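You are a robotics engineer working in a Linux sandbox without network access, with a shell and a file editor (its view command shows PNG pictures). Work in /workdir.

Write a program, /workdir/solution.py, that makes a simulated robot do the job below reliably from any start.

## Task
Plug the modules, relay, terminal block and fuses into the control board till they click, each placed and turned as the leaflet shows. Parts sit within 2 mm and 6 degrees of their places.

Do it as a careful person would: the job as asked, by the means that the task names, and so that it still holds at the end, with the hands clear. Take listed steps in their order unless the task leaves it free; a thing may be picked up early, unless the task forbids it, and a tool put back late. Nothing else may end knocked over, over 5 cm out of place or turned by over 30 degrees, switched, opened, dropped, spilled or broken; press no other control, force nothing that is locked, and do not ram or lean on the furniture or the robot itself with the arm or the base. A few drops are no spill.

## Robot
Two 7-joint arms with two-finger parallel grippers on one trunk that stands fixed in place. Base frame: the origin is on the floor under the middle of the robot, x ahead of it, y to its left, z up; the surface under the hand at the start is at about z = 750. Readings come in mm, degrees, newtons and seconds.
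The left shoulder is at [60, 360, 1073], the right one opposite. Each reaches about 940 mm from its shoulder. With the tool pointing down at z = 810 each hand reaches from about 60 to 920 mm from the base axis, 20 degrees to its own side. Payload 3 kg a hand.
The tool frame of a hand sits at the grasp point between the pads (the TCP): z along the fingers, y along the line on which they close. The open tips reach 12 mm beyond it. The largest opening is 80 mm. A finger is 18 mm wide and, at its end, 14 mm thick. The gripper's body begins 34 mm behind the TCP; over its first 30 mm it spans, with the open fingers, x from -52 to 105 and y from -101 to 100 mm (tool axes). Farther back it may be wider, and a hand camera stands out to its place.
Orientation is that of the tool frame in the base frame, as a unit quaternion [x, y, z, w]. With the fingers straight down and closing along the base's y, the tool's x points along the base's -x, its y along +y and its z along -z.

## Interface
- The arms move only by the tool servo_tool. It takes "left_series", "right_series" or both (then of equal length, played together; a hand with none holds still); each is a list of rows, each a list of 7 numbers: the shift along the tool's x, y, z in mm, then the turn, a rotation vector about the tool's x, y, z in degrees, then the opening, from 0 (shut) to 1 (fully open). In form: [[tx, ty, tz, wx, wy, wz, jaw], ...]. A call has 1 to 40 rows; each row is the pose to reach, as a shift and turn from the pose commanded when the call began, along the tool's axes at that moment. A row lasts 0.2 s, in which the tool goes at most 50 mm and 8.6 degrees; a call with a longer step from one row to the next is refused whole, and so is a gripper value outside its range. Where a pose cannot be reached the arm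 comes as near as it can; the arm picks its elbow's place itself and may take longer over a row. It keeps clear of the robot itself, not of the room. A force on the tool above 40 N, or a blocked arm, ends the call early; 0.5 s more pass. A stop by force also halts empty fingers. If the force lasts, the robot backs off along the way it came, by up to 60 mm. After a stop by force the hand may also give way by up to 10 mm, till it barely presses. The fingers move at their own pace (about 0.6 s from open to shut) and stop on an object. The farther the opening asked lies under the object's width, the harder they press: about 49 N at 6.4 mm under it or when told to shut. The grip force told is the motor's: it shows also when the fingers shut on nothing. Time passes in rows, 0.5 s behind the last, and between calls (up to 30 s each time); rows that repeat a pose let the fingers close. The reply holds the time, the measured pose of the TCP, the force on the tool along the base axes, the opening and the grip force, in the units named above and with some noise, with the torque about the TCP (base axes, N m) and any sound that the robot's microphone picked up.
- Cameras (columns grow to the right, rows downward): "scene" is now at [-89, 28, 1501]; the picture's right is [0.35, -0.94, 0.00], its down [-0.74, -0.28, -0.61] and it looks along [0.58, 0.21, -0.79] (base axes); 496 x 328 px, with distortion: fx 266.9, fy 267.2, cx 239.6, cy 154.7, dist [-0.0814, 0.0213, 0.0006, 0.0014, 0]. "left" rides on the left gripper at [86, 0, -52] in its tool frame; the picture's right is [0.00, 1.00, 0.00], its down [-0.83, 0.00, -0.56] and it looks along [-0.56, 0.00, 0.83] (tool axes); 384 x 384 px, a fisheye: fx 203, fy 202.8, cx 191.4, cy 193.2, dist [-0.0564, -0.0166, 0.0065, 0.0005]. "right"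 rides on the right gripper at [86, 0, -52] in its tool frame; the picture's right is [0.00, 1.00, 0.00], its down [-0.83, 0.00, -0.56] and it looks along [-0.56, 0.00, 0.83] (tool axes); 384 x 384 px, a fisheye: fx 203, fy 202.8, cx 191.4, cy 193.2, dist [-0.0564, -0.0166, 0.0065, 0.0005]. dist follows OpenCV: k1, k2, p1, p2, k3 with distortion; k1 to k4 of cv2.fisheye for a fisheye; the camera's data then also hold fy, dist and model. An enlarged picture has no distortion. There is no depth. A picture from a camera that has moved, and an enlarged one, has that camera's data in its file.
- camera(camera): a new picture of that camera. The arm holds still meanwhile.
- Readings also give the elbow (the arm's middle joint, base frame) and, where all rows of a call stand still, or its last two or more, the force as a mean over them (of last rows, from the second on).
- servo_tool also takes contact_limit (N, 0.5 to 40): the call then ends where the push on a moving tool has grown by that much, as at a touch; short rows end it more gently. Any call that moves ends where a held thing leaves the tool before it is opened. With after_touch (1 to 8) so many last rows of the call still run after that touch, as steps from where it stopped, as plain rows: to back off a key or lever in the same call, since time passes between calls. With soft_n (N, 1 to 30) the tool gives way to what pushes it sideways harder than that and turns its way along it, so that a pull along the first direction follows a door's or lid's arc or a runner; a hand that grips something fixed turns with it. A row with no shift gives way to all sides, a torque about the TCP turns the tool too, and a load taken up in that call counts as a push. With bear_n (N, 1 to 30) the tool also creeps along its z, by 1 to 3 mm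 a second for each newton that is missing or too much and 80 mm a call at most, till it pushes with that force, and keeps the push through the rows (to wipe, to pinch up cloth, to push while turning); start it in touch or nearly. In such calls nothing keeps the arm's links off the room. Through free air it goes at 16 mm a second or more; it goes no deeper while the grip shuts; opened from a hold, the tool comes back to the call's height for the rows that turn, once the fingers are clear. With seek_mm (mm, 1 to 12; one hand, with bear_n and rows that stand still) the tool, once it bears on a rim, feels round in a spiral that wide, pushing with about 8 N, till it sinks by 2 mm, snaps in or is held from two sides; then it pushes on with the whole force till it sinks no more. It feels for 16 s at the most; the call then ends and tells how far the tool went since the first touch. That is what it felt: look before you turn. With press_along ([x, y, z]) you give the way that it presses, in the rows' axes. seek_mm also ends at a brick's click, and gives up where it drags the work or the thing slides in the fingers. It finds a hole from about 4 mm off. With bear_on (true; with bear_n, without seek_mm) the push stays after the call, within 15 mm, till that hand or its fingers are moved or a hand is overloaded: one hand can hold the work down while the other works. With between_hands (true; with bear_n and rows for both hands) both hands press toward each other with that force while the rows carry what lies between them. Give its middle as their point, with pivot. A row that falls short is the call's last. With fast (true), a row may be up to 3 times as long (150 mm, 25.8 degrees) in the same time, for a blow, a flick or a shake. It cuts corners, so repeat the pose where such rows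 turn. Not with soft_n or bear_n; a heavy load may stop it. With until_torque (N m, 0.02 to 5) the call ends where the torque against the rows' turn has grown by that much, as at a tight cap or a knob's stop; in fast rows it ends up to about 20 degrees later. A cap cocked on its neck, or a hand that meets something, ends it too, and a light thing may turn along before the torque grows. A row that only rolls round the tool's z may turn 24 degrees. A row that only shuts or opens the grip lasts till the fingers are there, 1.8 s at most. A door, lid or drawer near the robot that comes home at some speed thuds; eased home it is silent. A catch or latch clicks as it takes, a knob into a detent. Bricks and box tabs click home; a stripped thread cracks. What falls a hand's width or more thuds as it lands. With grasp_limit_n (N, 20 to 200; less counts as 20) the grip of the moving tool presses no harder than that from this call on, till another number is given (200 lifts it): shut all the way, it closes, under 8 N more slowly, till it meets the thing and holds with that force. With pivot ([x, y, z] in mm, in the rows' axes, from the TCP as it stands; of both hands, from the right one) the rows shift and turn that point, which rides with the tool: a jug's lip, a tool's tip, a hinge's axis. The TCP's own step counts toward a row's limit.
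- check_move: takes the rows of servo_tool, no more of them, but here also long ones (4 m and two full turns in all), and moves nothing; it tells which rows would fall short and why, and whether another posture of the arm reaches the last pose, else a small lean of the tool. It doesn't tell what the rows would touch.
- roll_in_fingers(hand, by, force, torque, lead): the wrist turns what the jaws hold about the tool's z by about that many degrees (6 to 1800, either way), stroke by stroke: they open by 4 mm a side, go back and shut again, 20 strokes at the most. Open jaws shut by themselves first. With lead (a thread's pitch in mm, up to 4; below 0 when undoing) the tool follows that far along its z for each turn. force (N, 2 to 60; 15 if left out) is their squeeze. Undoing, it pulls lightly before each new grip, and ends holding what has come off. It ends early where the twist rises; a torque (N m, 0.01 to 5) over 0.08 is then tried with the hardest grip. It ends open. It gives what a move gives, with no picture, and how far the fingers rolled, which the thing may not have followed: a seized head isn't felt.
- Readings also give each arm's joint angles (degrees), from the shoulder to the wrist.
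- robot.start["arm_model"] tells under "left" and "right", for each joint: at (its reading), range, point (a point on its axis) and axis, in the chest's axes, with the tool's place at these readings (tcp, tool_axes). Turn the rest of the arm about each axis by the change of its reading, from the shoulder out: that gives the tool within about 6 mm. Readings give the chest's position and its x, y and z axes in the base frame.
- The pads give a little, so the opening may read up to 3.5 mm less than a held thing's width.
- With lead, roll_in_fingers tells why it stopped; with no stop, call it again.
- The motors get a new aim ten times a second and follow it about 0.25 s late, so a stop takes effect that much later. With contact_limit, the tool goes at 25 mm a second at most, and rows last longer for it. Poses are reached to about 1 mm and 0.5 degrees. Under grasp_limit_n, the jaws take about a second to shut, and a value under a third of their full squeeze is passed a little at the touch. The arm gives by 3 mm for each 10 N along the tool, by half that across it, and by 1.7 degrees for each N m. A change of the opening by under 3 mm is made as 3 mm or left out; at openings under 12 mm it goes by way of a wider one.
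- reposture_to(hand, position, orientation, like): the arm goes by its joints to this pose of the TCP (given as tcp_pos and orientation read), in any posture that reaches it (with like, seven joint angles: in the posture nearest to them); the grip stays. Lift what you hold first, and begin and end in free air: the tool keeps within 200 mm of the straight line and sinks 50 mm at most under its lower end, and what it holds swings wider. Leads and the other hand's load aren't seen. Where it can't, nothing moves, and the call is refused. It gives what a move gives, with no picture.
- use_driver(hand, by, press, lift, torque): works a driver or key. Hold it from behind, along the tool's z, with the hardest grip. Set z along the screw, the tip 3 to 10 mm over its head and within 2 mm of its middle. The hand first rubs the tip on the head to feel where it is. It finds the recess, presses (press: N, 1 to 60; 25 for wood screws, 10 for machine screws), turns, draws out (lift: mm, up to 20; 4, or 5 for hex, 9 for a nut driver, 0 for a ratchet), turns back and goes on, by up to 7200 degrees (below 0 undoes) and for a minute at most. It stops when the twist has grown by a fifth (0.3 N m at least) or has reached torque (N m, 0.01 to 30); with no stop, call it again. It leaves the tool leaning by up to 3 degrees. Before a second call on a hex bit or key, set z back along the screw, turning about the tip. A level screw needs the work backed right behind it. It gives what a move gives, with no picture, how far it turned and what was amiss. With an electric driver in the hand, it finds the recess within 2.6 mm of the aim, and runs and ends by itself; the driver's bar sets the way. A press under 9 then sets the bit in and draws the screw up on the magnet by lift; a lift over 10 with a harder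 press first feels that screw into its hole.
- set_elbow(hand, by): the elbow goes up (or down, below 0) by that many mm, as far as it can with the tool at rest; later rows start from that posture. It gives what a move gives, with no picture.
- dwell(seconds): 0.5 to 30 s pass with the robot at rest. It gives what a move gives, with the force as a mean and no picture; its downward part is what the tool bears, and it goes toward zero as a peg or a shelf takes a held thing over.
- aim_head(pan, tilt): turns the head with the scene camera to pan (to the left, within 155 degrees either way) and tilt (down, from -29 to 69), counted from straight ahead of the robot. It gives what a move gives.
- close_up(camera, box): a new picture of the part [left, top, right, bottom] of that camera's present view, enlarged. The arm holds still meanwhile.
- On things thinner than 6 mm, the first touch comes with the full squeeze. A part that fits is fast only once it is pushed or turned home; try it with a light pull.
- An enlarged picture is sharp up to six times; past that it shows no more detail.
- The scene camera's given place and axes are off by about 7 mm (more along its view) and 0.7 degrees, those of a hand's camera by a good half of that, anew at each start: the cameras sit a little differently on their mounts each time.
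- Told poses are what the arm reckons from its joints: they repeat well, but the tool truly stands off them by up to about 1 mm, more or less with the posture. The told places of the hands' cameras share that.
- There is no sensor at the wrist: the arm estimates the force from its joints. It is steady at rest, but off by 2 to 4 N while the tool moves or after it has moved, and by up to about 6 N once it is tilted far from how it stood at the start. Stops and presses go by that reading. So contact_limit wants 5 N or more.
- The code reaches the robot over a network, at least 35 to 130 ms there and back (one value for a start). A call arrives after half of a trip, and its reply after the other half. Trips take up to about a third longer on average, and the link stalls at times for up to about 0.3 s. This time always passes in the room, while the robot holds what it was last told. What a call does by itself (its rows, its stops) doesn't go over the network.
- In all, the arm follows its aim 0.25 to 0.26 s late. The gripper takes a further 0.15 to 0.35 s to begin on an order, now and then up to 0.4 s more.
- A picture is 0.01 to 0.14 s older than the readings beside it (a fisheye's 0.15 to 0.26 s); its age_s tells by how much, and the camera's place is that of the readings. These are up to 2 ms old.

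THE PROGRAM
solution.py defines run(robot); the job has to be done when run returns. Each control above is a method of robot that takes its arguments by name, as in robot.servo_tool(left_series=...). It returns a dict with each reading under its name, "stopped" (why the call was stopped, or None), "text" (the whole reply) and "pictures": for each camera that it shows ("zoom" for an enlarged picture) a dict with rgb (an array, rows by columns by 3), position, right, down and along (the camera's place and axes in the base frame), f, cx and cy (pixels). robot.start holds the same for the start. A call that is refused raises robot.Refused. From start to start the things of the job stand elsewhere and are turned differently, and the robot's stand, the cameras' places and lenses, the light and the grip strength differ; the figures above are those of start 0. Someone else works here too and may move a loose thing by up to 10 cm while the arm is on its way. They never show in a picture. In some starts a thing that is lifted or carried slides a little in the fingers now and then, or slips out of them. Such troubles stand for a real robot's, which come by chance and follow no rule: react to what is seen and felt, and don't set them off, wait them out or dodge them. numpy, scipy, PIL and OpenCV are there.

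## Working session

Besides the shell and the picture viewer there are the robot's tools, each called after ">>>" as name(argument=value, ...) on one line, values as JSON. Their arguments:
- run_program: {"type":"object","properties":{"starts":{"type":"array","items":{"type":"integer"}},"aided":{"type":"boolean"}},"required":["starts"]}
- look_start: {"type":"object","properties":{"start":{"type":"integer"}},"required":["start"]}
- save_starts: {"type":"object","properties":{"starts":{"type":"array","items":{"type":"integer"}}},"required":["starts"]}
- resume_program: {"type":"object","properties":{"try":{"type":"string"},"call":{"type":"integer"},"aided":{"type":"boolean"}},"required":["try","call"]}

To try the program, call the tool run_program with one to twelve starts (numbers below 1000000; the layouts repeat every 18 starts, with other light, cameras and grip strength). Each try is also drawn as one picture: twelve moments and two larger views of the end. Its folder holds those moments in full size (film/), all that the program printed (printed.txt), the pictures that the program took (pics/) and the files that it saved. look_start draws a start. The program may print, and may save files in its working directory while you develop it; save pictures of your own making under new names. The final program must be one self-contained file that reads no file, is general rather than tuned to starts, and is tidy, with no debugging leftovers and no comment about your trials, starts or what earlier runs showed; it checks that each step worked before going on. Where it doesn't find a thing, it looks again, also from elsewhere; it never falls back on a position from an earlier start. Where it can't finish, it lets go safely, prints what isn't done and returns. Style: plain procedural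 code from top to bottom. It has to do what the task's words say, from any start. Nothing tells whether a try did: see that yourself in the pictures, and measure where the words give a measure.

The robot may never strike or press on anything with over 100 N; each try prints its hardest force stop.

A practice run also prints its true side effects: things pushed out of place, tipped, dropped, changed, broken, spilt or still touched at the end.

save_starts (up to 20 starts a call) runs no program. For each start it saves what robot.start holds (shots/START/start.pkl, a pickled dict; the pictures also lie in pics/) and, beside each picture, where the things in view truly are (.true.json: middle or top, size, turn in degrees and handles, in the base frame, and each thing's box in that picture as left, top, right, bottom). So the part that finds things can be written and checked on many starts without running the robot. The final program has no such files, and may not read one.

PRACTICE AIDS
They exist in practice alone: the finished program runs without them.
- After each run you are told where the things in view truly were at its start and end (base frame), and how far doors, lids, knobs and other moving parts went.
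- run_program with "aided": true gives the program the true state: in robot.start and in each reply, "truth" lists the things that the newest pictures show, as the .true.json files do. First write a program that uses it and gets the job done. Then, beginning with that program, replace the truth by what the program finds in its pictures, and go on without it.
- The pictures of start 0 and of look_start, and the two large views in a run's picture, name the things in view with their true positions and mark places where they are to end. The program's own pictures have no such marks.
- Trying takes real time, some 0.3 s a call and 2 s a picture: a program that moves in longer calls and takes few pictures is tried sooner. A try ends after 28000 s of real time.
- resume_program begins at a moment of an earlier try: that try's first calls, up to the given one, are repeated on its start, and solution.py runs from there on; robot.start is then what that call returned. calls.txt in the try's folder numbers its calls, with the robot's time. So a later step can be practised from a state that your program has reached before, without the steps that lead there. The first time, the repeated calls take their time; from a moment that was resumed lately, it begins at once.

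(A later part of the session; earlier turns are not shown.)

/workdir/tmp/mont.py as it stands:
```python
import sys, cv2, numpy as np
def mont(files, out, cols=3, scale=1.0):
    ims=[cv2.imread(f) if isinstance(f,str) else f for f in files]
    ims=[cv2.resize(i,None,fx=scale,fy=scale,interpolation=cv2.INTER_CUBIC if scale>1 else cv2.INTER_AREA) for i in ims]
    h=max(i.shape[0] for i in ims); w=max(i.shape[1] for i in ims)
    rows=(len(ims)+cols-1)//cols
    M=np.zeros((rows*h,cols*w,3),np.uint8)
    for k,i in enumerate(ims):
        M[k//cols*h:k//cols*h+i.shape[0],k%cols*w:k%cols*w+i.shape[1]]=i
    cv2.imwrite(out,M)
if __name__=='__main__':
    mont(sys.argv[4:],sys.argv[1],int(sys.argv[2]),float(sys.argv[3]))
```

View /workdir/tmp/a.png

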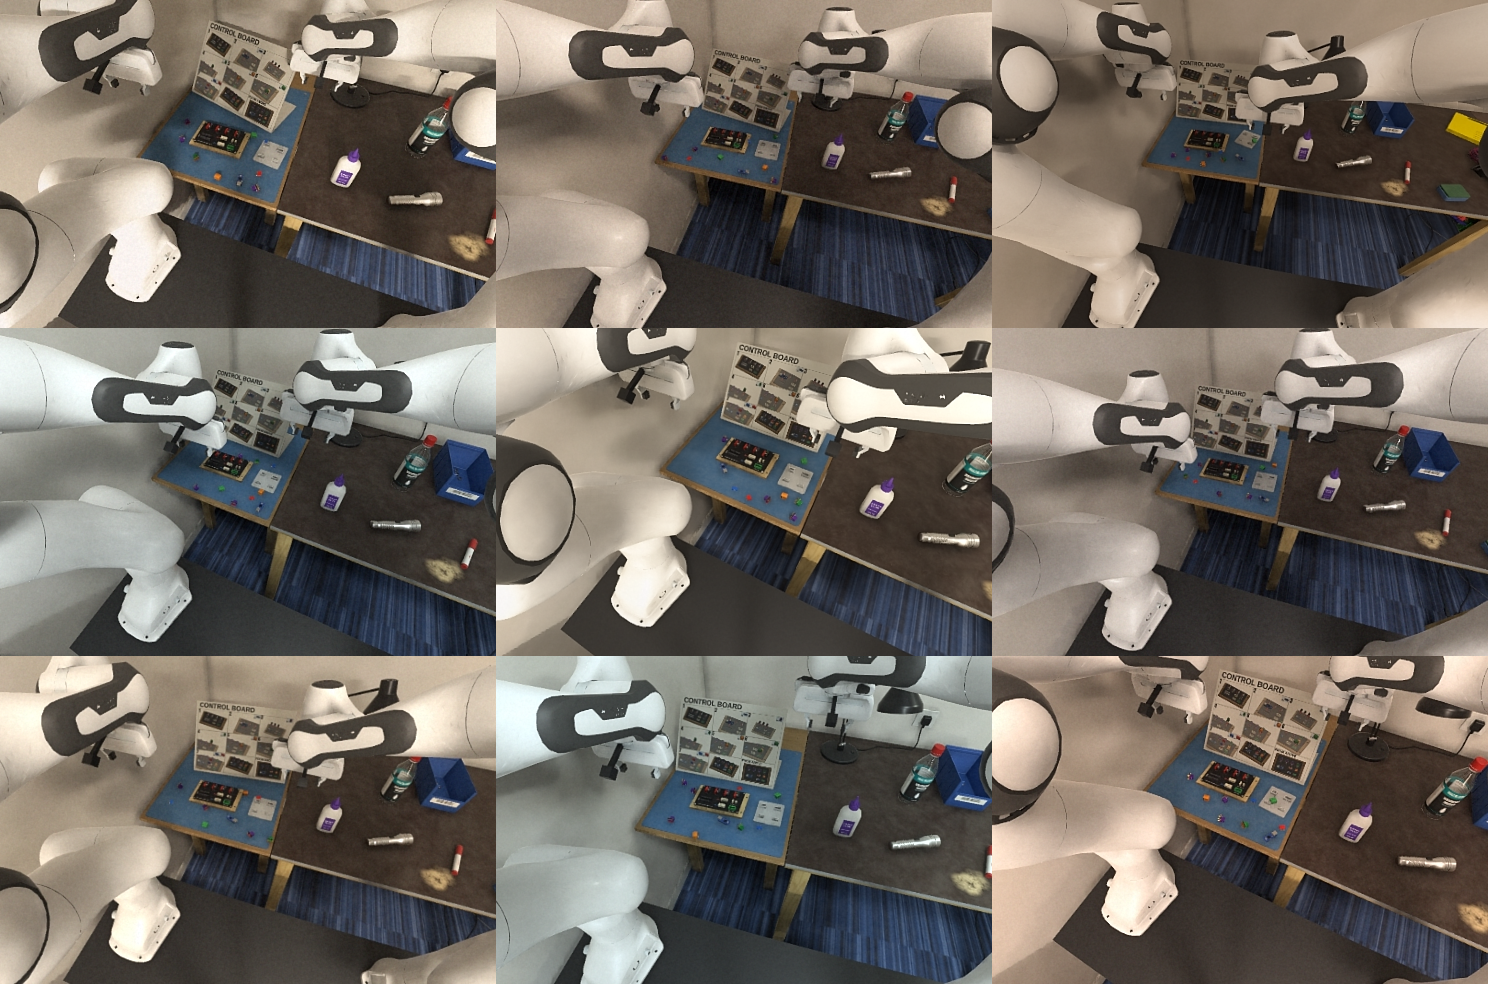

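View /workdir/tmp/b.png

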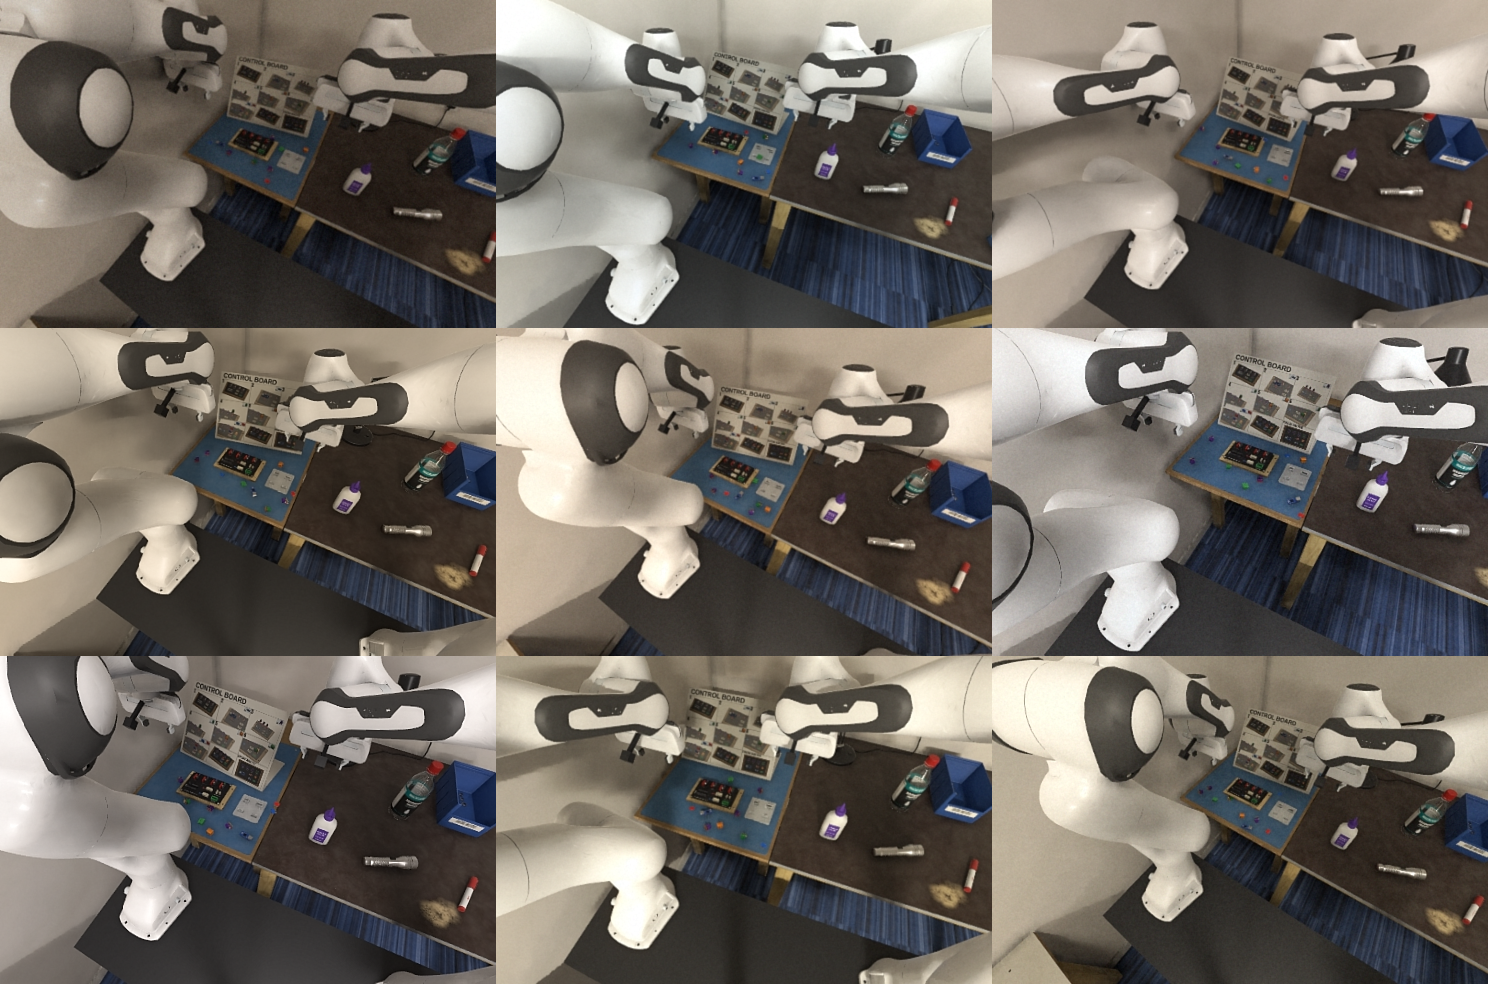

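```bash
cd /workdir; python3 - <<'E'
import json,pickle
from collections import defaultdict
D=defaultdict(list)
for s in range(18):
    T={}
    for c in ['scene','left','right']:
        for t in json.load(open(f'/workdir/shots/{s}/pics/000_{c}.true.json'))['things']:
            T[(t['name'],tuple(t['centre']))]=t
    for t in T.values():
        D[t['name']].append((s,t))
for n,l in D.items():
    print(n, l[0][1]['size'])
    print('   '+' | '.join(f"{s}:{int(t['centre'][0])},{int(t['centre'][1])},{int(t['centre'][2])} y{int(t['yaw'])} t{t['tilt']} {int(t['foot_top_z'][0])}-{int(t['foot_top_z'][1])}" for s,t in l))
E
cat > solution.py <<'E'
import numpy as np
def run(robot):
    r=robot.close_up(camera='scene', box=[185,10,315,140])
    print(r['text'])
    print({k:v for k,v in r['pictures']['zoom'].items() if k!='rgb'}, r['pictures']['zoom']['rgb'].shape)
    r=robot.close_up(camera='scene', box=[185,110,260,170])
    print({k:v for k,v in r['pictures']['zoom'].items() if k!='rgb'}, r['pictures']['zoom']['rgb'].shape)
    r=robot.close_up(camera='left', box=[60,220,230,350])
    print({k:v for k,v in r['pictures']['zoom'].items() if k!='rgb'}, r['pictures']['zoom']['rgb'].shape)
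    r=robot.close_up(camera='left', box=[90,160,180,250])
    print({k:v for k,v in r['pictures']['zoom'].items() if k!='rgb'}, r['pictures']['zoom']['rgb'].shape)
    print(r.keys())
    print(r.get('truth'))
    print(dir(robot))
E
```

```text
purple driver module [15.0, 20.0, 22.0]
   0:532,488,759 y51 t100 750-769 | 0:444,463,759 y-137 t100 750-769 | 0:339,136,759 y132 t100 750-769 | 1:601,395,759 y-22 t100 750-769 | 1:519,494,759 y93 t100 750-769 | 1:527,37,759 y-86 t100 750-769 | 2:571,405,759 y178 t100 750-769 | 2:603,249,759 y-54 t100 750-769 | 2:619,353,759 y-163 t100 750-769 | 3:429,479,759 y-101 t100 750-769 | 3:424,308,759 y2 t100 750-769 | 3:675,403,759 y-100 t100 750-769 | 4:407,190,759 y77 t100 750-769 | 4:589,449,759 y-172 t100 750-769 | 4:385,91,759 y-105 t100 750-769 | 5:654,403,759 y106 t100 750-769 | 5:533,135,759 y-86 t100 750-769 | 5:509,260,759 y73 t100 750-769 | 6:549,501,759 y-104 t100 750-769 | 6:402,142,759 y-32 t100 750-769 | 6:470,350,759 y70 t100 750-769 | 7:461,420,759 y6 t100 750-769 | 7:657,451,759 y-85 t100 750-769 | 7:620,395,759 y92 t100 750-769 | 8:415,300,759 y-116 t100 750-769 | 8:337,272,759 y-76 t100 750-769 | 8:451,462,759 y-59 t100 750-769 | 9:451,204,759 y30 t100 750-769 | 9:446,400,759 y-1 t100 750-769 | 9:625,269,759 y-139 t100 750-769 | 10:563,497,759 y-137 t100 750-769 | 10:569,382,759 y-56 t100 750-769 | 10:502,240,759 y-87 t100 750-769 | 11:604,498,759 y137 t100 750-769 | 11:433,339,759 y171 t100 750-769 | 11:522,371,759 y-117 t100 750-769 | 12:487,494,759 y27 t100 750-769 | 12:401,87,759 y121 t100 750-769 | 12:432,513,759 y32 t100 750-769 | 13:354,400,759 y0 t100 750-769 | 13:417,453,759 y65 t100 750-769 | 13:340,208,759 y-145 t100 750-769 | 14:678,517,759 y-109 t100 750-769 | 14:561,249,759 y21 t100 750-769 | 14:531,515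,759 y-122 t100 750-769 | 15:372,372,759 y-7 t100 750-769 | 15:332,275,759 y137 t100 750-769 | 15:447,548,759 y-108 t100 750-769 | 16:439,216,759 y48 t100 750-769 | 16:344,297,759 y-29 t100 750-769 | 16:580,170,759 y71 t100 750-769 | 17:471,551,759 y-9 t100 750-769 | 17:427,571,759 y-30 t100 750-769 | 17:433,264,759 y-128 t100 750-769
green driver module [15.0, 20.0, 22.0]
   0:384,377,759 y56 t100 750-769 | 1:776,72,759 y-172 t100 750-769 | 2:587,175,759 y-42 t100 750-769 | 3:672,320,759 y19 t100 750-769 | 4:445,97,759 y-104 t100 750-769 | 5:564,438,759 y54 t100 750-769 | 6:399,67,759 y1 t100 750-769 | 7:495,173,759 y-111 t100 750-769 | 8:351,196,759 y-43 t100 750-769 | 9:453,280,759 y-10 t100 750-769 | 10:740,209,759 y126 t100 750-769 | 11:433,96,759 y-133 t100 750-769 | 12:337,135,759 y-56 t100 750-769 | 13:388,198,759 y176 t100 750-769 | 14:570,378,759 y-157 t100 750-769 | 15:364,466,759 y-51 t100 750-769 | 16:354,161,759 y-171 t100 750-769 | 17:471,430,759 y-28 t100 750-769
processor module [46.0, 18.0, 16.0]
   0:349,195,760 y10 t0 752-768 | 1:535,160,760 y92 t0 752-768 | 2:610,101,760 y-118 t0 752-768 | 3:447,212,760 y-2 t0 752-768 | 4:457,380,760 y47 t0 752-768 | 5:534,75,760 y67 t0 752-768 | 6:446,228,760 y69 t0 752-768 | 7:505,237,760 y-106 t0 752-768 | 8:346,105,760 y151 t0 752-768 | 9:470,458,760 y-86 t0 752-768 | 10:497,165,760 y111 t0 752-768 | 11:480,301,760 y80 t0 752-768 | 12:386,214,760 y38 t0 752-768 | 13:382,291,760 y163 t0 752-768 | 14:522,110,760 y132 t0 752-768 | 15:321,204,760 y78 t0 752-768 | 16:402,327,760 y-53 t0 752-768 | 17:375,279,760 y100 t0 752-768
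red blade fuse [19.0, 5.0, 19.0]
   0:401,147,754 y13 t87 751-757 | 1:547,395,754 y175 t87 751-757 | 2:566,337,754 y7 t87 751-757 | 3:481,260,754 y-58 t87 751-757 | 4:386,249,754 y48 t87 751-757 | 5:555,387,754 y-63 t87 751-757 | 6:584,158,759 y120 t87 756-762 | 7:688,229,754 y-65 t87 751-757 | 8:397,82,754 y119 t87 751-757 | 9:391,190,754 y85 t87 751-757 | 10:743,306,754 y30 t87 751-757 | 11:475,34,754 y-166 t87 751-757 | 12:452,67,754 y-148 t87 751-757 | 13:368,344,754 y106 t87 751-757 | 14:485,67,754 y-91 t87 751-757 | 15:494,159,753 y88 t87 749-758 | 16:407,390,754 y-70 t87 751-757 | 17:410,200,754 y-3 t87 751-757
blue blade fuse [19.0, 5.0, 19.0]
   0:542,162,759 y-171 t87 756-762 | 1:711,176,760 y-154 t53 749-772 | 2:632,198,762 y-60 t108 755-769 | 3:684,249,754 y14 t87 751-757 | 4:403,306,754 y-74 t87 751-757 | 5:644,176,759 y1 t121 752-766 | 6:457,500,754 y25 t87 751-757 | 7:515,111,754 y-77 t87 751-757 | 8:454,211,754 y97 t87 751-757 | 9:461,510,754 y-94 t87 751-757 | 10:548,140,754 y39 t87 751-757 | 11:642,182,763 y74 t87 760-766 | 12:406,371,754 y84 t87 751-757 | 13:327,531,754 y-33 t87 751-757 | 15:463,157,753 y-151 t78 748-758 | 16:342,86,754 y73 t87 751-757 | 17:628,249,754 y120 t87 751-757
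orange relay [19.0, 15.0, 21.0]
   0:334,270,760 y79 t90 752-767 | 1:578,79,760 y167 t90 752-767 | 2:542,258,760 y27 t90 752-767 | 3:517,234,760 y170 t90 752-767 | 4:448,147,760 y-88 t90 752-767 | 5:743,66,760 y90 t90 752-767 | 6:596,218,760 y-77 t90 752-767 | 7:420,308,760 y-161 t90 752-767 | 8:392,360,760 y-81 t90 752-767 | 9:629,105,760 y-96 t90 752-767 | 10:553,260,760 y-17 t90 752-767 | 11:463,164,760 y17 t90 752-767 | 12:569,165,760 y-175 t90 752-767 | 13:380,157,760 y89 t90 752-767 | 14:728,138,760 y122 t90 752-767 | 15:286,323,760 y-101 t90 752-767 | 16:364,255,760 y123 t90 752-767 | 17:417,330,760 y-57 t90 752-767
terminal block [21.0, 13.0, 20.0]
   0:556,218,762 y-66 t95 752-771 | 1:588,271,758 y-119 t90 752-765 | 2:733,51,763 y-150 t90 757-770 | 3:468,385,758 y-43 t90 752-765 | 4:624,142,758 y30 t90 752-765 | 5:717,118,758 y59 t90 752-765 | 6:390,318,758 y89 t90 752-765 | 7:682,77,758 y-42 t90 752-765 | 8:482,149,763 y-46 t90 757-770 | 9:577,203,758 y65 t90 752-765 | 10:605,193,763 y77 t90 757-770 | 11:454,242,758 y-115 t90 752-765 | 12:404,266,758 y-138 t90 752-765 | 13:492,267,758 y94 t90 752-765 | 14:509,282,758 y-137 t90 752-765 | 15:309,372,758 y0 t90 752-765 | 16:596,303,758 y15 t90 752-765 | 17:426,483,758 y-82 t90 752-765
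glue bottle cap [30.0, 30.0, 47.0]
   0:470,-120,901 y-90 t0 878-925 | 1:670,-170,901 y-90 t0 878-925 | 2:670,-170,901 y-90 t0 878-925 | 3:570,-20,901 y-90 t0 878-925 | 4:520,-120,901 y-90 t0 878-925 | 5:620,-170,901 y-90 t0 878-925 | 6:520,-120,901 y-90 t0 878-925 | 7:570,-170,901 y-90 t0 878-925 | 8:470,-120,901 y-90 t0 878-925 | 9:520,-120,901 y-90 t0 878-925 | 10:620,-70,901 y-90 t0 878-925 | 11:570,-170,901 y-90 t0 878-925 | 12:470,-120,901 y-90 t0 878-925 | 13:470,-70,901 y-90 t0 878-925 | 14:620,-120,901 y-90 t0 878-925 | 15:420,-20,901 y-90 t0 878-925 | 16:470,-120,901 y-90 t0 878-925 | 17:520,-70,901 y-90 t0 878-925
glue bottle [66.0, 42.0, 142.0]
   0:470,-120,821 y-90 t0 750-892 | 1:670,-170,821 y-90 t0 750-892 | 2:670,-170,821 y-90 t0 750-892 | 3:570,-20,821 y-90 t0 750-892 | 4:520,-120,821 y-90 t0 750-892 | 5:620,-170,821 y-90 t0 750-892 | 6:520,-120,821 y-90 t0 750-892 | 7:570,-170,821 y-90 t0 750-892 | 8:470,-120,821 y-90 t0 750-892 | 9:520,-120,821 y-90 t0 750-892 | 10:620,-70,821 y-90 t0 750-892 | 11:570,-170,821 y-90 t0 750-892 | 12:470,-120,821 y-90 t0 750-892 | 13:470,-70,821 y-90 t0 750-892 | 14:620,-120,821 y-90 t0 750-892 | 15:420,-20,821 y-90 t0 750-892 | 16:470,-120,821 y-90 t0 750-892 | 17:520,-70,821 y-90 t0 750-892
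parts holder [96.0, 104.0, 14.0]
   0:496,133,759 y-96 t0 752-765 | 1:687,90,759 y-90 t0 752-765 | 2:750,86,759 y-109 t0 752-765 | 3:587,240,759 y-90 t0 752-765 | 4:537,140,759 y-90 t0 752-765 | 5:637,90,759 y-90 t0 752-765 | 6:540,130,759 y-90 t0 752-765 | 7:587,90,759 y-90 t0 752-765 | 8:492,136,759 y-95 t0 752-765 | 9:537,140,759 y-90 t0 752-765 | 10:637,190,759 y-90 t0 752-765 | 11:587,90,759 y-90 t0 752-765 | 12:487,140,759 y-90 t0 752-765 | 13:487,190,759 y-90 t0 752-765 | 14:637,140,759 y-90 t0 752-765 | 15:437,240,759 y-90 t0 752-765 | 16:487,140,759 y-90 t0 752-765 | 17:537,190,759 y-90 t0 752-765
desk lamp [170.0, 374.0, 456.0]
   0:851,-150,978 y-60 t0 750-1206 | 7:951,-200,978 y-60 t0 750-1206 | 8:851,-150,978 y-60 t0 750-1206 | 15:801,-50,978 y-60 t0 750-1206
control board leaflet [420.0, 193.0, 265.0]
   0:746,334,885 y-107 t0 752-1017 | 6:782,290,885 y-84 t0 752-1017 | 8:701,288,885 y-90 t0 752-1017 | 11:807,264,885 y-97 t0 752-1017 | 12:730,328,885 y-79 t0 752-1017 | 13:723,384,885 y-78 t0 752-1017 | 15:656,424,885 y-99 t0 752-1017 | 16:750,357,885 y-90 t0 752-1017 | 17:788,351,885 y-86 t0 752-1017
```

>>> run_program(starts=[0], aided=true)

```text
start 0: the program ran to its end; ended at 0 s after 4 calls; force stops 0; side effects: none; picture: runs/003_start0/film.png
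truly, at the start (base frame, mm): purple driver module middle [532.0, 488.0, 759.0], turned 51.0 degrees; purple driver module middle [444.0, 463.0, 759.0], turned -137.0 degrees; purple driver module middle [339.0, 136.0, 759.0], turned 132.0 degrees; green driver module middle [384.0, 377.0, 759.0], turned 56.0 degrees; processor module middle [349.0, 195.0, 760.0], turned 10.0 degrees; red blade fuse middle [401.0, 147.0, 754.0], turned 13.0 degrees; blue blade fuse middle [542.0, 162.0, 759.0], turned -171.0 degrees; orange relay middle [334.0, 270.0, 760.0], turned 79.0 degrees; terminal block middle [556.0, 218.0, 762.0], turned -66.0 degrees; glue bottle cap middle [470.0, -120.0, 901.0], turned -90.0 degrees; glue bottle middle [470.0, -120.0, 821.0], turned -90.0 degrees; parts holder middle [496.0, 133.0, 759.0], turned -96.0 degrees; desk lamp middle [851.0, -150.0, 978.0], turned -60.0 degrees; control board leaflet middle [746.0, 334.0, 885.0], turned -107.0 degrees
truly, at the end (base frame, mm): purple driver module middle [532.0, 488.0, 759.0], turned 51.0 degrees; purple driver module middle [444.0, 463.0, 759.0], turned -137.0 degrees; purple driver module middle [339.0, 136.0, 759.0], turned 132.0 degrees; green driver module middle [384.0, 377.0, 759.0], turned 56.0 degrees; processor module middle [349.0, 195.0, 760.0], turned 10.0 degrees; red blade fuse middle [401.0, 147.0, 754.0], turned 13.0 degrees; blue blade fuse middle [542.0, 162.0, 759.0], turned -171.0 degrees; orange relay middle [334.0, 270.0, 760.0], turned 79.0 degrees; terminal block middle [556.0, 218.0, 762.0], turned -66.0 degrees; glue bottle cap middle [470.0, -120.0, 901.0], turned -90.0 degrees; glue bottle middle [470.0, -120.0, 821.0], turned -90.0 degrees; parts holder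 middle [496.0, 133.0, 759.0], turned -96.0 degrees; desk lamp middle [851.0, -150.0, 978.0], turned -60.0 degrees; control board leaflet middle [746.0, 334.0, 885.0], turned -107.0 degrees
truly, parts that move: desk lamp switch slides from 0 (shut) to 2 (open) mm: -0 at the start, -0 to -0 on the way, -0 at the end
 driver module', 'centre': [532.0, 488.0, 759.0], 'size': [15.0, 20.0, 22.0], 'yaw': 51.0, 'tilt': 100, 'foot_top_z': [750.0, 769.0]}, {'name': 'purple driver module', 'centre': [444.0, 463.0, 759.0], 'size': [15.0, 20.0, 22.0], 'yaw': -137.0, 'tilt': 100, 'foot_top_z': [750.0, 769.0]}, {'name': 'purple driver module', 'centre': [339.0, 136.0, 759.0], 'size': [15.0, 20.0, 22.0], 'yaw': 132.0, 'tilt': 100, 'foot_top_z': [750.0, 769.0]}, {'name': 'green driver module', 'centre': [384.0, 377.0, 759.0], 'size': [15.0, 20.0, 22.0], 'yaw': 56.0, 'tilt': 100, 'foot_top_z': [750.0, 769.0]}, {'name': 'processor module', 'centre': [349.0, 195.0, 760.0], 'size': [46.0, 18.0, 16.0], 'yaw': 10.0, 'tilt': 0, 'foot_top_z': [752.0, 768.0]}, {'name': 'red blade fuse', 'centre': [401.0, 147.0, 754.0], 'size': [19.0, 5.0, 19.0], 'yaw': 13.0, 'tilt': 87, 'foot_top_z': [751.0, 757.0]}, {'name': 'blue blade fuse', 'centre': [542.0, 162.0, 759.0], 'size': [19.0, 5.0, 19.0], 'yaw': -171.0, 'tilt': 87, 'foot_top_z': [756.0, 762.0]}, {'name': 'orange relay', 'centre': [334.0, 270.0, 760.0], 'size': [19.0, 15.0, 21.0], 'yaw': 79.0, 'tilt': 90, 'foot_top_z': [752.0, 767.0]}, {'name': 'terminal block', 'centre': [556.0, 218.0, 762.0], 'size': [21.0, 13.0, 20.0], 'yaw': -66.0, 'tilt': 95, 'foot_top_z': [752.0, 771.0]}, {'name': 'glue bottle cap', 'centre': [470.0, -120.0, 901.0], 'size': [30.0, 30.0, 47.0], 'yaw': -90.0, 'tilt': 0, 'foot_top_z': [878.0, 925.0]}, {'name': 'glue bottle',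 'centre': [470.0, -120.0, 821.0], 'size': [66.0, 42.0, 142.0], 'yaw': -90.0, 'tilt': 0, 'foot_top_z': [750.0, 892.0]}, {'name': 'parts holder', 'centre': [496.0, 133.0, 759.0], 'size': [96.0, 104.0, 14.0], 'yaw': -96.0, 'tilt': 0, 'foot_top_z': [752.0, 765.0]}, {'name': 'desk lamp', 'centre': [851.0, -150.0, 978.0], 'size': [170.0, 374.0, 456.0], 'yaw': -60.0, 'tilt': 0, 'foot_top_z': [750.0, 1206.0]}, {'name': 'control board leaflet', 'centre': [746.0, 334.0, 885.0], 'size': [420.0, 193.0, 265.0], 'yaw': -107.0, 'tilt': 0, 'foot_top_z': [752.0, 1017.0]}]
['Refused', '__class__', '__delattr__', '__dict__', '__dir__', '__doc__', '__eq__', '__firstlineno__', '__format__', '__ge__', '__getattr__', '__getattribute__', '__getstate__', '__gt__', '__hash__', '__init__', '__init_subclass__', '__le__', '__lt__', '__module__', '__ne__', '__new__', '__reduce__', '__reduce_ex__', '__repr__', '__setattr__', '__sizeof__', '__static_attributes__', '__str__', '__subclasshook__', '__weakref__', '_answer', '_n', 'start']
```

```bash
cd /workdir; ls -R runs/003_start0; head -c 3000 runs/003_start0/printed.txt; cat runs/003_start0/calls.txt
```

```text
runs/003_start0:
calls.txt
film
film.png
pics
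printed.txt
solution.py

runs/003_start0/film:
00_0s.png
01_0s.png
02_0s.png
03_0s.png
04_0s.png
05_0s.png
06_0s.png
07_0s.png
08_0s.png
09_0s.png
10_0s.png
11_0s.png

runs/003_start0/pics:
000_left.json
000_left.png
000_right.json
000_right.png
000_scene.json
000_scene.png
001_zoom.json
001_zoom.png
002_zoom.json
002_zoom.png
003_zoom.json
003_zoom.png
004_zoom.json
004_zoom.png
2.42 times; it has an f, cx and cy of its own
{'position': array([ -89.,   28., 1501.]), 'right': array([ 0.3497, -0.9369,  0.    ]), 'down': array([-0.7388, -0.2757, -0.615 ]), 'along': array([ 0.5761,  0.215 , -0.7886]), 'f': 645.0, 'cx': 222.3, 'cy': 359.7, 'age_s': 0.082} (324, 496, 3)
{'position': array([ -89.,   28., 1501.]), 'right': array([ 0.3497, -0.9369,  0.    ]), 'down': array([-0.7388, -0.2758, -0.615 ]), 'along': array([ 0.5761,  0.2151, -0.7886]), 'f': 1436.6, 'cx': 340.9, 'cy': 241.6, 'age_s': 0.099} (324, 496, 3)
{'position': array([ 216.3,  470.3, 1156.8]), 'right': array([2.2e-03, 1.0e+00, 4.0e-04]), 'down': array([ 0.8273, -0.002 ,  0.5617]), 'along': array([ 0.5617, -0.0009, -0.8273]), 'f': 254.5, 'cx': 317.0, 'cy': -14.7, 'age_s': 0.189} (384, 384, 3)
{'position': array([ 216.3,  470.3, 1156.8]), 'right': array([2.1e-03, 1.0e+00, 4.0e-04]), 'down': array([ 0.8273, -0.002 ,  0.5617]), 'along': array([ 0.5617, -0.0009, -0.8273]), 'f': 736.5, 'cx': 425.3, 'cy': 140.4, 'age_s': 0.182} (384, 384, 3)
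dict_keys(['stopped', 'text', '3.63 times; it has an f, cx and cy of its own', 'truth', 'pictures'])
[{'name': 'purple driver module', 'centre': [532.0, 488.0, 759.0], 'size': [15.0, 20.0, 22.0], 'yaw': 51.0, 'tilt': 100, 'foot_top_z': [750.0, 769.0]}, {'name': 'purple driver module', 'centre': [444.0, 463.0, 759.0], 'size': [15.0, 20.0, 22.0], 'yaw': -137.0, 'tilt': 100, 'foot_top_z': [750.0, 769.0]}, {'name': 'purple driver module', 'centre': [339.0, 136.0, 759.0], 'size': [15.0, 20.0, 22.0], 'yaw': 132.0, 'tilt': 100, 'foot_top_z': [750.0, 769.0]}, {'name': 'green driver module', 'centre': [384.0, 377.0, 759.0], 'size': [15.0, 20.0, 22.0], 'yaw': 56.0, 'tilt': 100, 'foot_top_z': [750.0, 769.0]}, {'name': 'processor module', 'centre': [349.0, 195.0, 760.0], 'size': [46.0, 18.0, 16.0], 'yaw': 10.0, 'tilt': 0, 'foot_top_z': [752.0, 768.0]}, {'name': 'red blade fuse', 'centre': [401.0, 147.0, 754.0], 'size': [19.0, 5.0, 19.0], 'yaw': 13.0, 'tilt': 87, 'foot_top_z': [751.0, 757.0]}, {'name': 'blue blade fuse', 'centre': [542.0, 162.0, 759.0], 'size': [19.0, 5.0, 19.0], 'yaw': -171.0, 'tilt': 87, 'foot_top_z': [756.0, 762.0]}, {'name': 'orange relay', 'centre': [334.0, 270.0, 760.0], 'size': [19.0, 15.0, 21.0], 'yaw': 79.0, 'tilt': 90, 'foot_top_z': [752.0, 767.0]}, {'name': 'terminal block', 'centre': [556.0, 218.0, 762.0], 'size': [21.0, 13.0, 20.0], 'yaw': -66.0, 'tilt': 95, 'foot_top_z': [752.0, 771.0]}, {'name': 'glue bottle cap', 'centre': [470.0, -120.0, 901.0], 'size': [30.0, 30.0, 47.0], 'yaw': -90.0, 'tilt': 0, 'foot_top_z': [878.0, 925.0]}, {'name': 'glue bottle', 'centre': [470.0, -120.0, 821.0], 'size': [66.0, 42.0, 142.0], 'yaw': -90.0, 'tilt': 0, 'foot_top_z': [750.0, 892.0]}, {'name': 'parts holder', 'centre': [496.0, 133.0, 759.0], 'size': [96.0, 104.0, 14.0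], 'yaw': -96.0, 'tilt': 0, 'foot_top_z': [752.0, 765.0]}, {'name': 'desk lamp', 'centre': [851.0, -150.0, 978.0], 'size': [170.0, 374.0, 456.0], 'yaw': -60.0, 'tilt1 0.0 s close_up
2 0.1 s close_up
3 0.1 s close_up
4 0.2 s close_up
```

```bash
cd /workdir; python3 tmp/mont.py tmp/a.png 2 1.6 runs/003_start0/pics/00[1-4]_zoom.png
```

```text
(no output)
```

View /workdir/tmp/a.png

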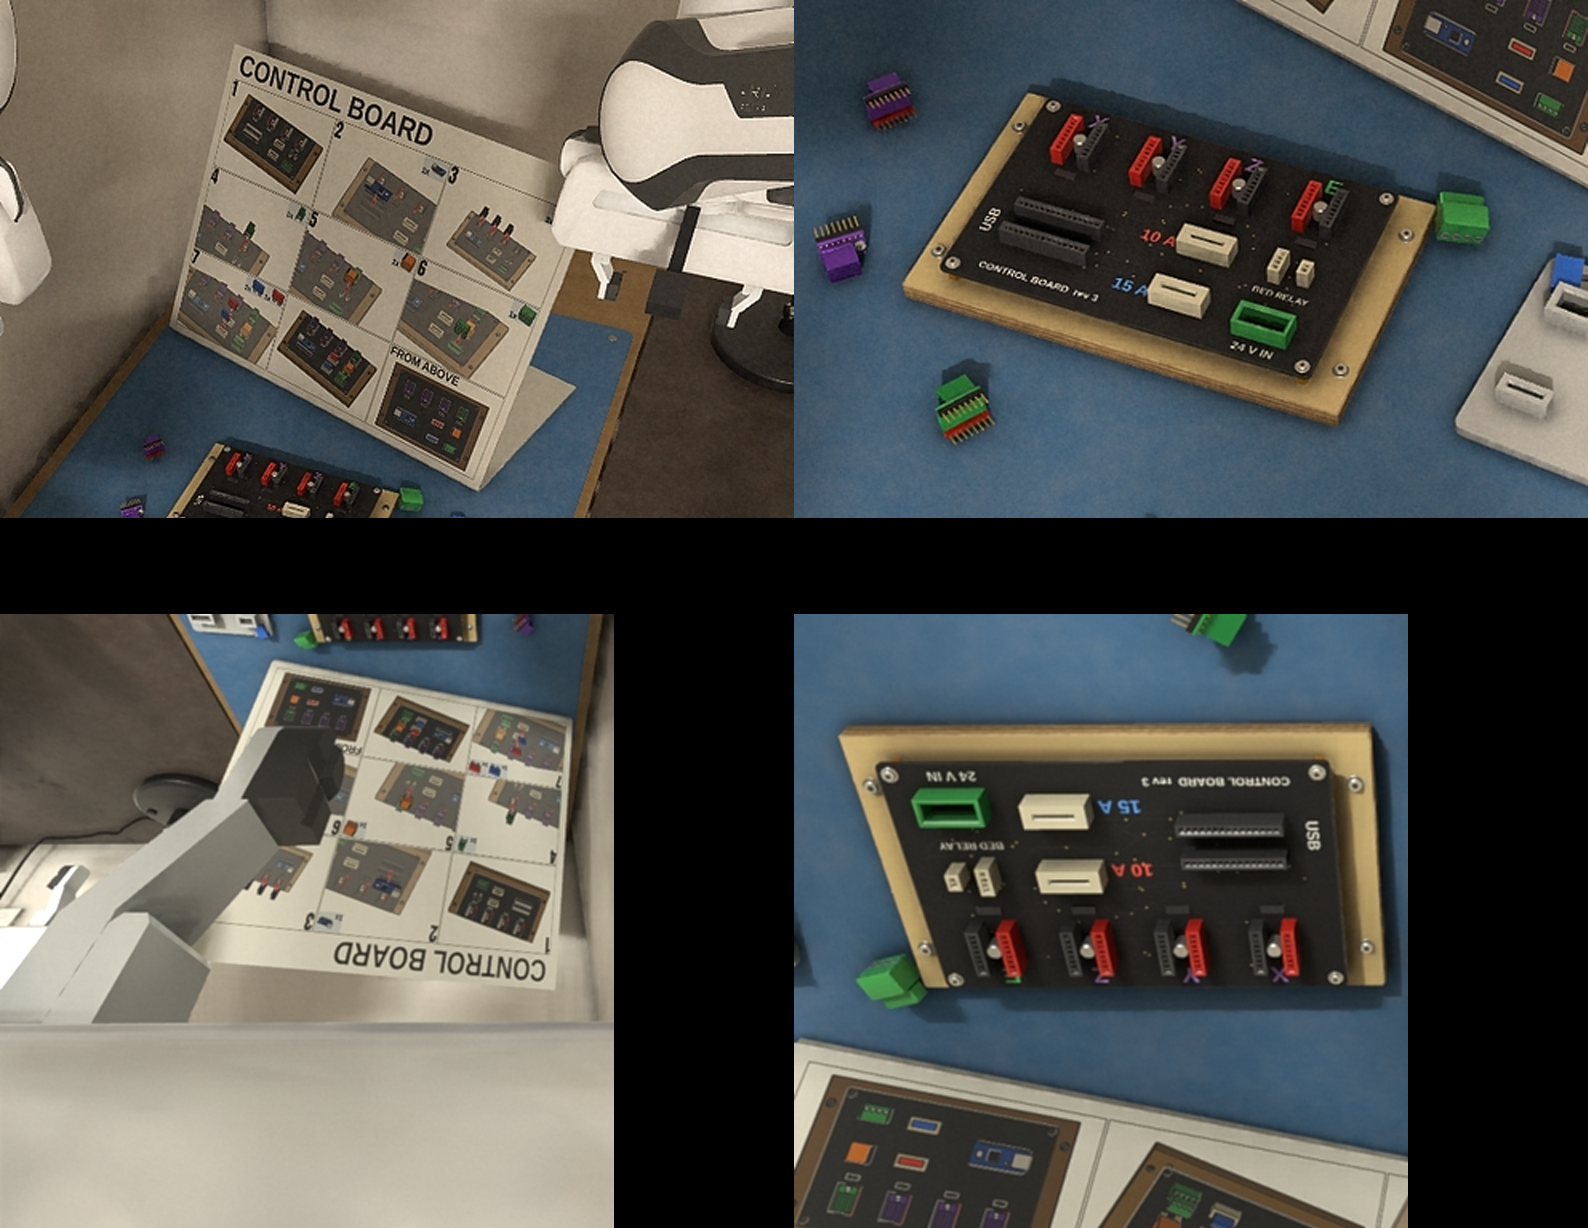

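View /workdir/runs/003_start0/film.png

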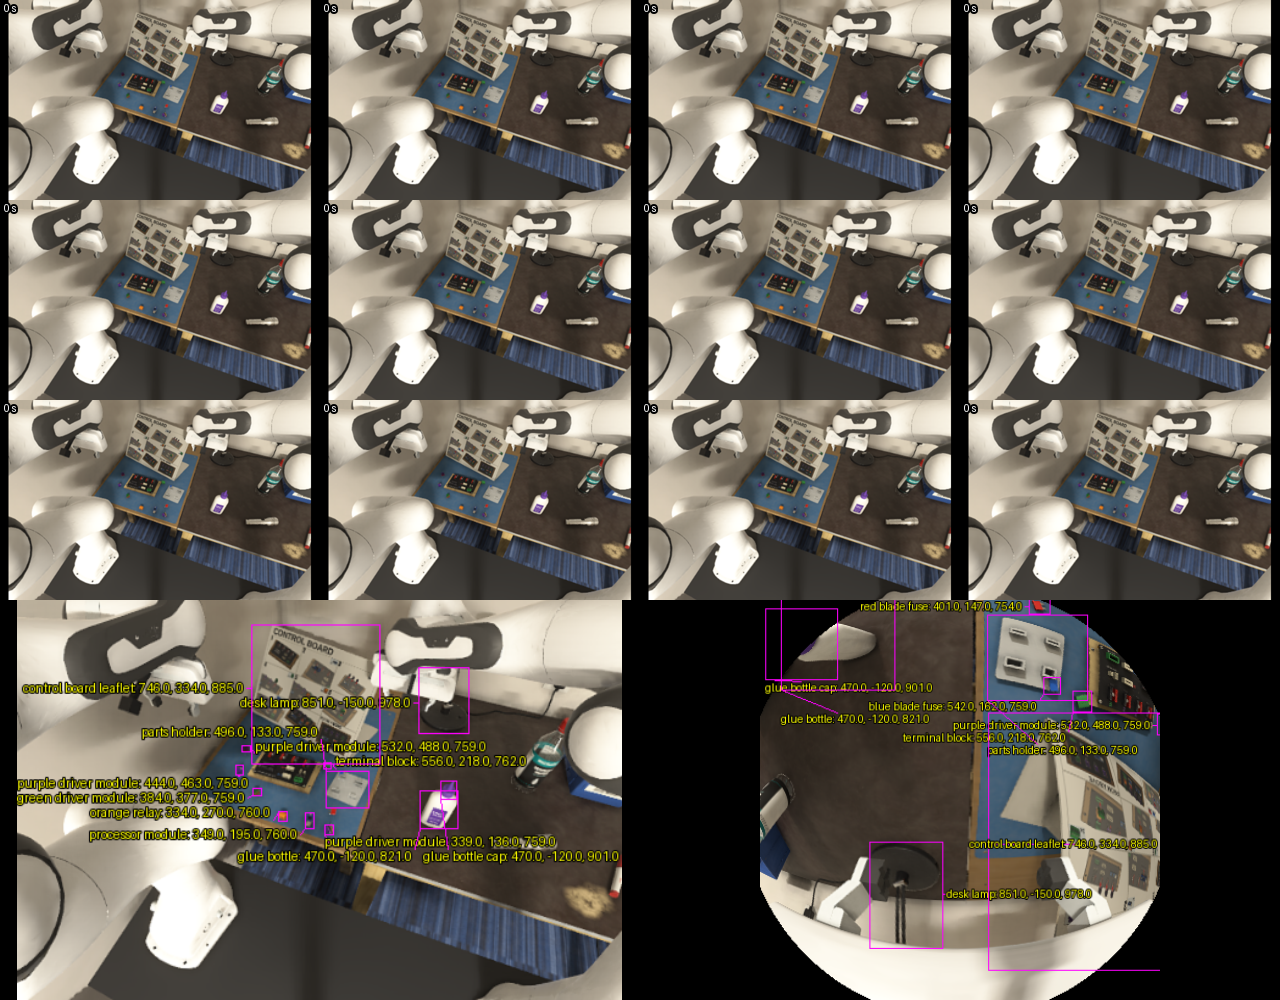

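```bash
cd /workdir; cat > tmp/base.py <<'E'
import numpy as np, cv2
from scipy.spatial.transform import Rotation as Rot

class Arm:
    pass

def pose_of(r, hand):
    return np.array(r[hand+'_tcp_pos'],float), Rot.from_quat(r[hand+'_orientation']).as_matrix()

def down(yaw=0.0):
    return Rot.from_euler('z',yaw,degrees=True).as_matrix() @ np.diag([-1.,1,-1])

S={}
def move(robot, hand, p, R, jaw=1.0, step=40, rstep=7.5, **kw):
    p0,R0=pose_of(S['r'],hand)
    d=R0.T@(np.array(p,float)-p0); w=Rot.from_matrix(R0.T@R).as_rotvec(degrees=True)
    n=int(max(1,np.ceil(np.linalg.norm(d)/step),np.ceil(np.linalg.norm(w)/rstep)))
    rows=[[*map(float,d*k/n),*map(float,w*k/n),jaw] for k in range(1,n+1)]
    r=robot.servo_tool(**{hand+'_series':rows},**kw)
    S['r']=r
    return r

def project(pic,P):
    P=np.atleast_2d(np.array(P,float))-pic['position']
    x=P@pic['right'];y=P@pic['down'];z=P@pic['along']
    if pic.get('model')=='fisheye':
        r=np.hypot(x,y)+1e-9;th=np.arctan2(r,z);k=pic['dist']
        td=th*(1+k[0]*th**2+k[1]*th**4+k[2]*th**6+k[3]*th**8)
        u=x/r*td;v=y/r*td
    elif pic.get('model')=='radial':
        k=pic['dist'];a=x/z;b=y/z;r2=a*a+b*b;g=1+k[0]*r2+k[1]*r2**2+k[4]*r2**3
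        u=a*g+2*k[2]*a*b+k[3]*(r2+2*a*a);v=b*g+k[2]*(r2+2*b*b)+2*k[3]*a*b
    else:
        u=x/z;v=y/z
    return np.c_[pic['cx']+pic['f']*u,pic['cy']+pic.get('fy',pic['f'])*v]
E
cat tmp/base.py > solution.py; cat >> solution.py <<'E'
def run(robot):
    S['r']=robot.start
    T={t['name']:t for t in robot.start['truth']}
    h=np.array(T['parts holder']['centre'])
    # right arm away
    p,R=pose_of(S['r'],'right')
    r=move(robot,'right',[450,-200,1100],R)
    print(r['text']); print(r.keys()); print(list(r.get('pictures',{}).keys()))
    # left camera looks at leaflet
    b=h+[10,185,0]
    Rl=Rot.from_euler('y',-25,degrees=True).as_matrix()@down(0)
    r=move(robot,'left',[b[0]+0,b[1],1000],Rl)
    print(r['text'])
    r=robot.camera(camera='left')
    print(r['text'])
    for box in ([100,100,284,284],[92,92,192,192],[192,92,292,192],[92,192,192,292],[192,192,292,292]):
        r=robot.close_up(camera='left',box=box)
    r=robot.camera(camera='scene')
E
```

```text
(no output)
```

>>> run_program(starts=[0], aided=true)

```text
start 0: the program ran to its end; ended at 5 s after 9 calls; force stops 0; side effects: none; picture: runs/004_start0/film.png
truly, at the start (base frame, mm): purple driver module middle [532.0, 488.0, 759.0], turned 51.0 degrees; purple driver module middle [444.0, 463.0, 759.0], turned -137.0 degrees; purple driver module middle [339.0, 136.0, 759.0], turned 132.0 degrees; green driver module middle [384.0, 377.0, 759.0], turned 56.0 degrees; processor module middle [349.0, 195.0, 760.0], turned 10.0 degrees; red blade fuse middle [401.0, 147.0, 754.0], turned 13.0 degrees; blue blade fuse middle [542.0, 162.0, 759.0], turned -171.0 degrees; orange relay middle [334.0, 270.0, 760.0], turned 79.0 degrees; terminal block middle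 [556.0, 218.0, 762.0], turned -66.0 degrees; glue bottle cap middle [470.0, -120.0, 901.0], turned -90.0 degrees; glue bottle middle [470.0, -120.0, 821.0], turned -90.0 degrees; parts holder middle [496.0, 133.0, 759.0], turned -96.0 degrees; desk lamp middle [851.0, -150.0, 978.0], turned -60.0 degrees; control board leaflet middle [746.0, 334.0, 885.0], turned -107.0 degrees
truly, at the end (base frame, mm): purple driver module middle [532.0, 488.0, 759.0], turned 51.0 degrees; purple driver module middle [444.0, 463.0, 759.0], turned -137.0 degrees; purple driver module middle [339.0, 136.0, 759.0], turned 132.0 degrees; green driver module middle [384.0, 377.0, 759.0], turned 56.0 degrees; processor module middle [349.0, 195.0, 760.0], turned 10.0 degrees; red blade fuse middle [401.0, 147.0, 754.0], turned 13.0 degrees; blue blade fuse middle [542.0, 162.0, 759.0], turned -171.0 degrees; orange relay middle [334.0, 270.0, 760.0], turned 79.0 degrees; terminal block middle [556.0, 218.0, 762.0], turned -66.0 degrees; glue bottle cap middle [470.0, -120.0, 901.0], turned -90.0 degrees; control board leaflet middle [746.0, 334.0, 885.0], turned -107.0 degrees; glue bottle middle [470.0, -120.0, 821.0], turned -90.0 degrees; parts holder middle [496.0, 133.0, 759.0], turned -96.0 degrees
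clock: 2.9
left_tcp_pos: [302.8, 470.2, 1105.1]
left_orientation: [0.002, 1.0, 0.0, -0.001]
left_wrist_force: [0.2, -0.4, -0.6]
left_ft_torque: [0.09, 0.25, -0.07]
left_finger_gap: 79.9
left_gripper_force: 0.0
left_joint angles: [-18.9, -55.7, -4.4, 158.8, -3.8, 76.9, -20.7]
left_elbow: [-145.1, 295.9, 1319.1]
right_tcp_pos: [450.5, -199.6, 1099.6]
right_orientation: [0.0, 1.0, 0.0, 0.0]
right_wrist_force: [0.2, -0.8, -0.2]
right_ft_torque: [0.01, -0.1, -0.02]
right_finger_gap: 79.9
right_gripper_force: 0.1
right_joint angles: [23.1, -23.1, -0.7, 138.4, -0.3, 64.7, 22.6]
right_elbow: [15.9, -380.0, 1396.0]
right joints allow a turn about the tool's z of: [100.0, -280.0]
chest position: [-0.2, 0.0, 1073.1]
chest axes: [[1.0, 0.0, 0.0], [0.0, 1.0, 0.0], [0.0, 0.0, 1.0]]
head pan, tilt: [20.5, 52.1]
dict_keys(['stopped', 'text', 'clock', 'left_tcp_pos', 'left_orientation', 'left_wrist_force', 'left_ft_torque', 'left_finger_gap', 'left_gripper_force', 'left_joint angles', 'left_elbow', 'right_tcp_pos', 'right_orientation', 'right_wrist_force', 'right_ft_torque', 'right_finger_gap', 'right_gripper_force', 'right_joint angles', 'right_elbow', "right joints allow a turn about the tool's z of", 'chest position', 'chest axes', 'head pan, tilt', 'truth', 'pictures'])
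[]
clock: 5.1
left_tcp_pos: [505.7, 318.5, 999.5]
left_orientation: [-0.001, 0.976, 0.0, 0.217]
left_wrist_force: [0.3, -1.9, 0.2]
left_ft_torque: [-0.01, 0.16, -0.16]
left_finger_gap: 79.9
left_gripper_force: 0.1
left_joint angles: [-8.0, -19.3, 15.7, 160.1, 7.5, 13.8, 1.1]
left_elbow: [34.0, 333.9, 1397.1]
right_tcp_pos: [450.4, -199.6, 1099.7]
right_orientation: [0.001, 1.0, 0.0, 0.0]
right_wrist_force: [0.0, -0.4, 0.2]
right_ft_torque: [-0.01, -0.07, -0.03]
right_finger_gap: 79.9
right_gripper_force: 0.0
right_joint angles: [23.1, -23.2, -0.7, 138.4, -0.3, 64.7, 22.6]
right_elbow: [15.9, -380.0, 1396.0]
left joints allow a turn about the tool's z of: [260.0, -160.0]
chest position: [-0.1, 0.1, 1073.1]
chest axes: [[1.0, -0.0002, 0.0], [0.0002, 1.0, -0.0001], [0.0, 0.0001, 1.0]]
head pan, tilt: [20.5, 52.0]
taken
```

```bash
cd /workdir; ls runs/004_start0/pics; python3 tmp/mont.py tmp/a.png 3 1.35 runs/004_start0/pics/00[1-9]_{left,zoom}.png
```

```text
000_left.json
000_left.png
000_right.json
000_right.png
000_scene.json
000_scene.png
004_left.json
004_left.png
005_zoom.json
005_zoom.png
006_zoom.json
006_zoom.png
007_zoom.json
007_zoom.png
008_zoom.json
008_zoom.png
009_zoom.json
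009_zoom.png
010_scene.json
010_scene.png
```

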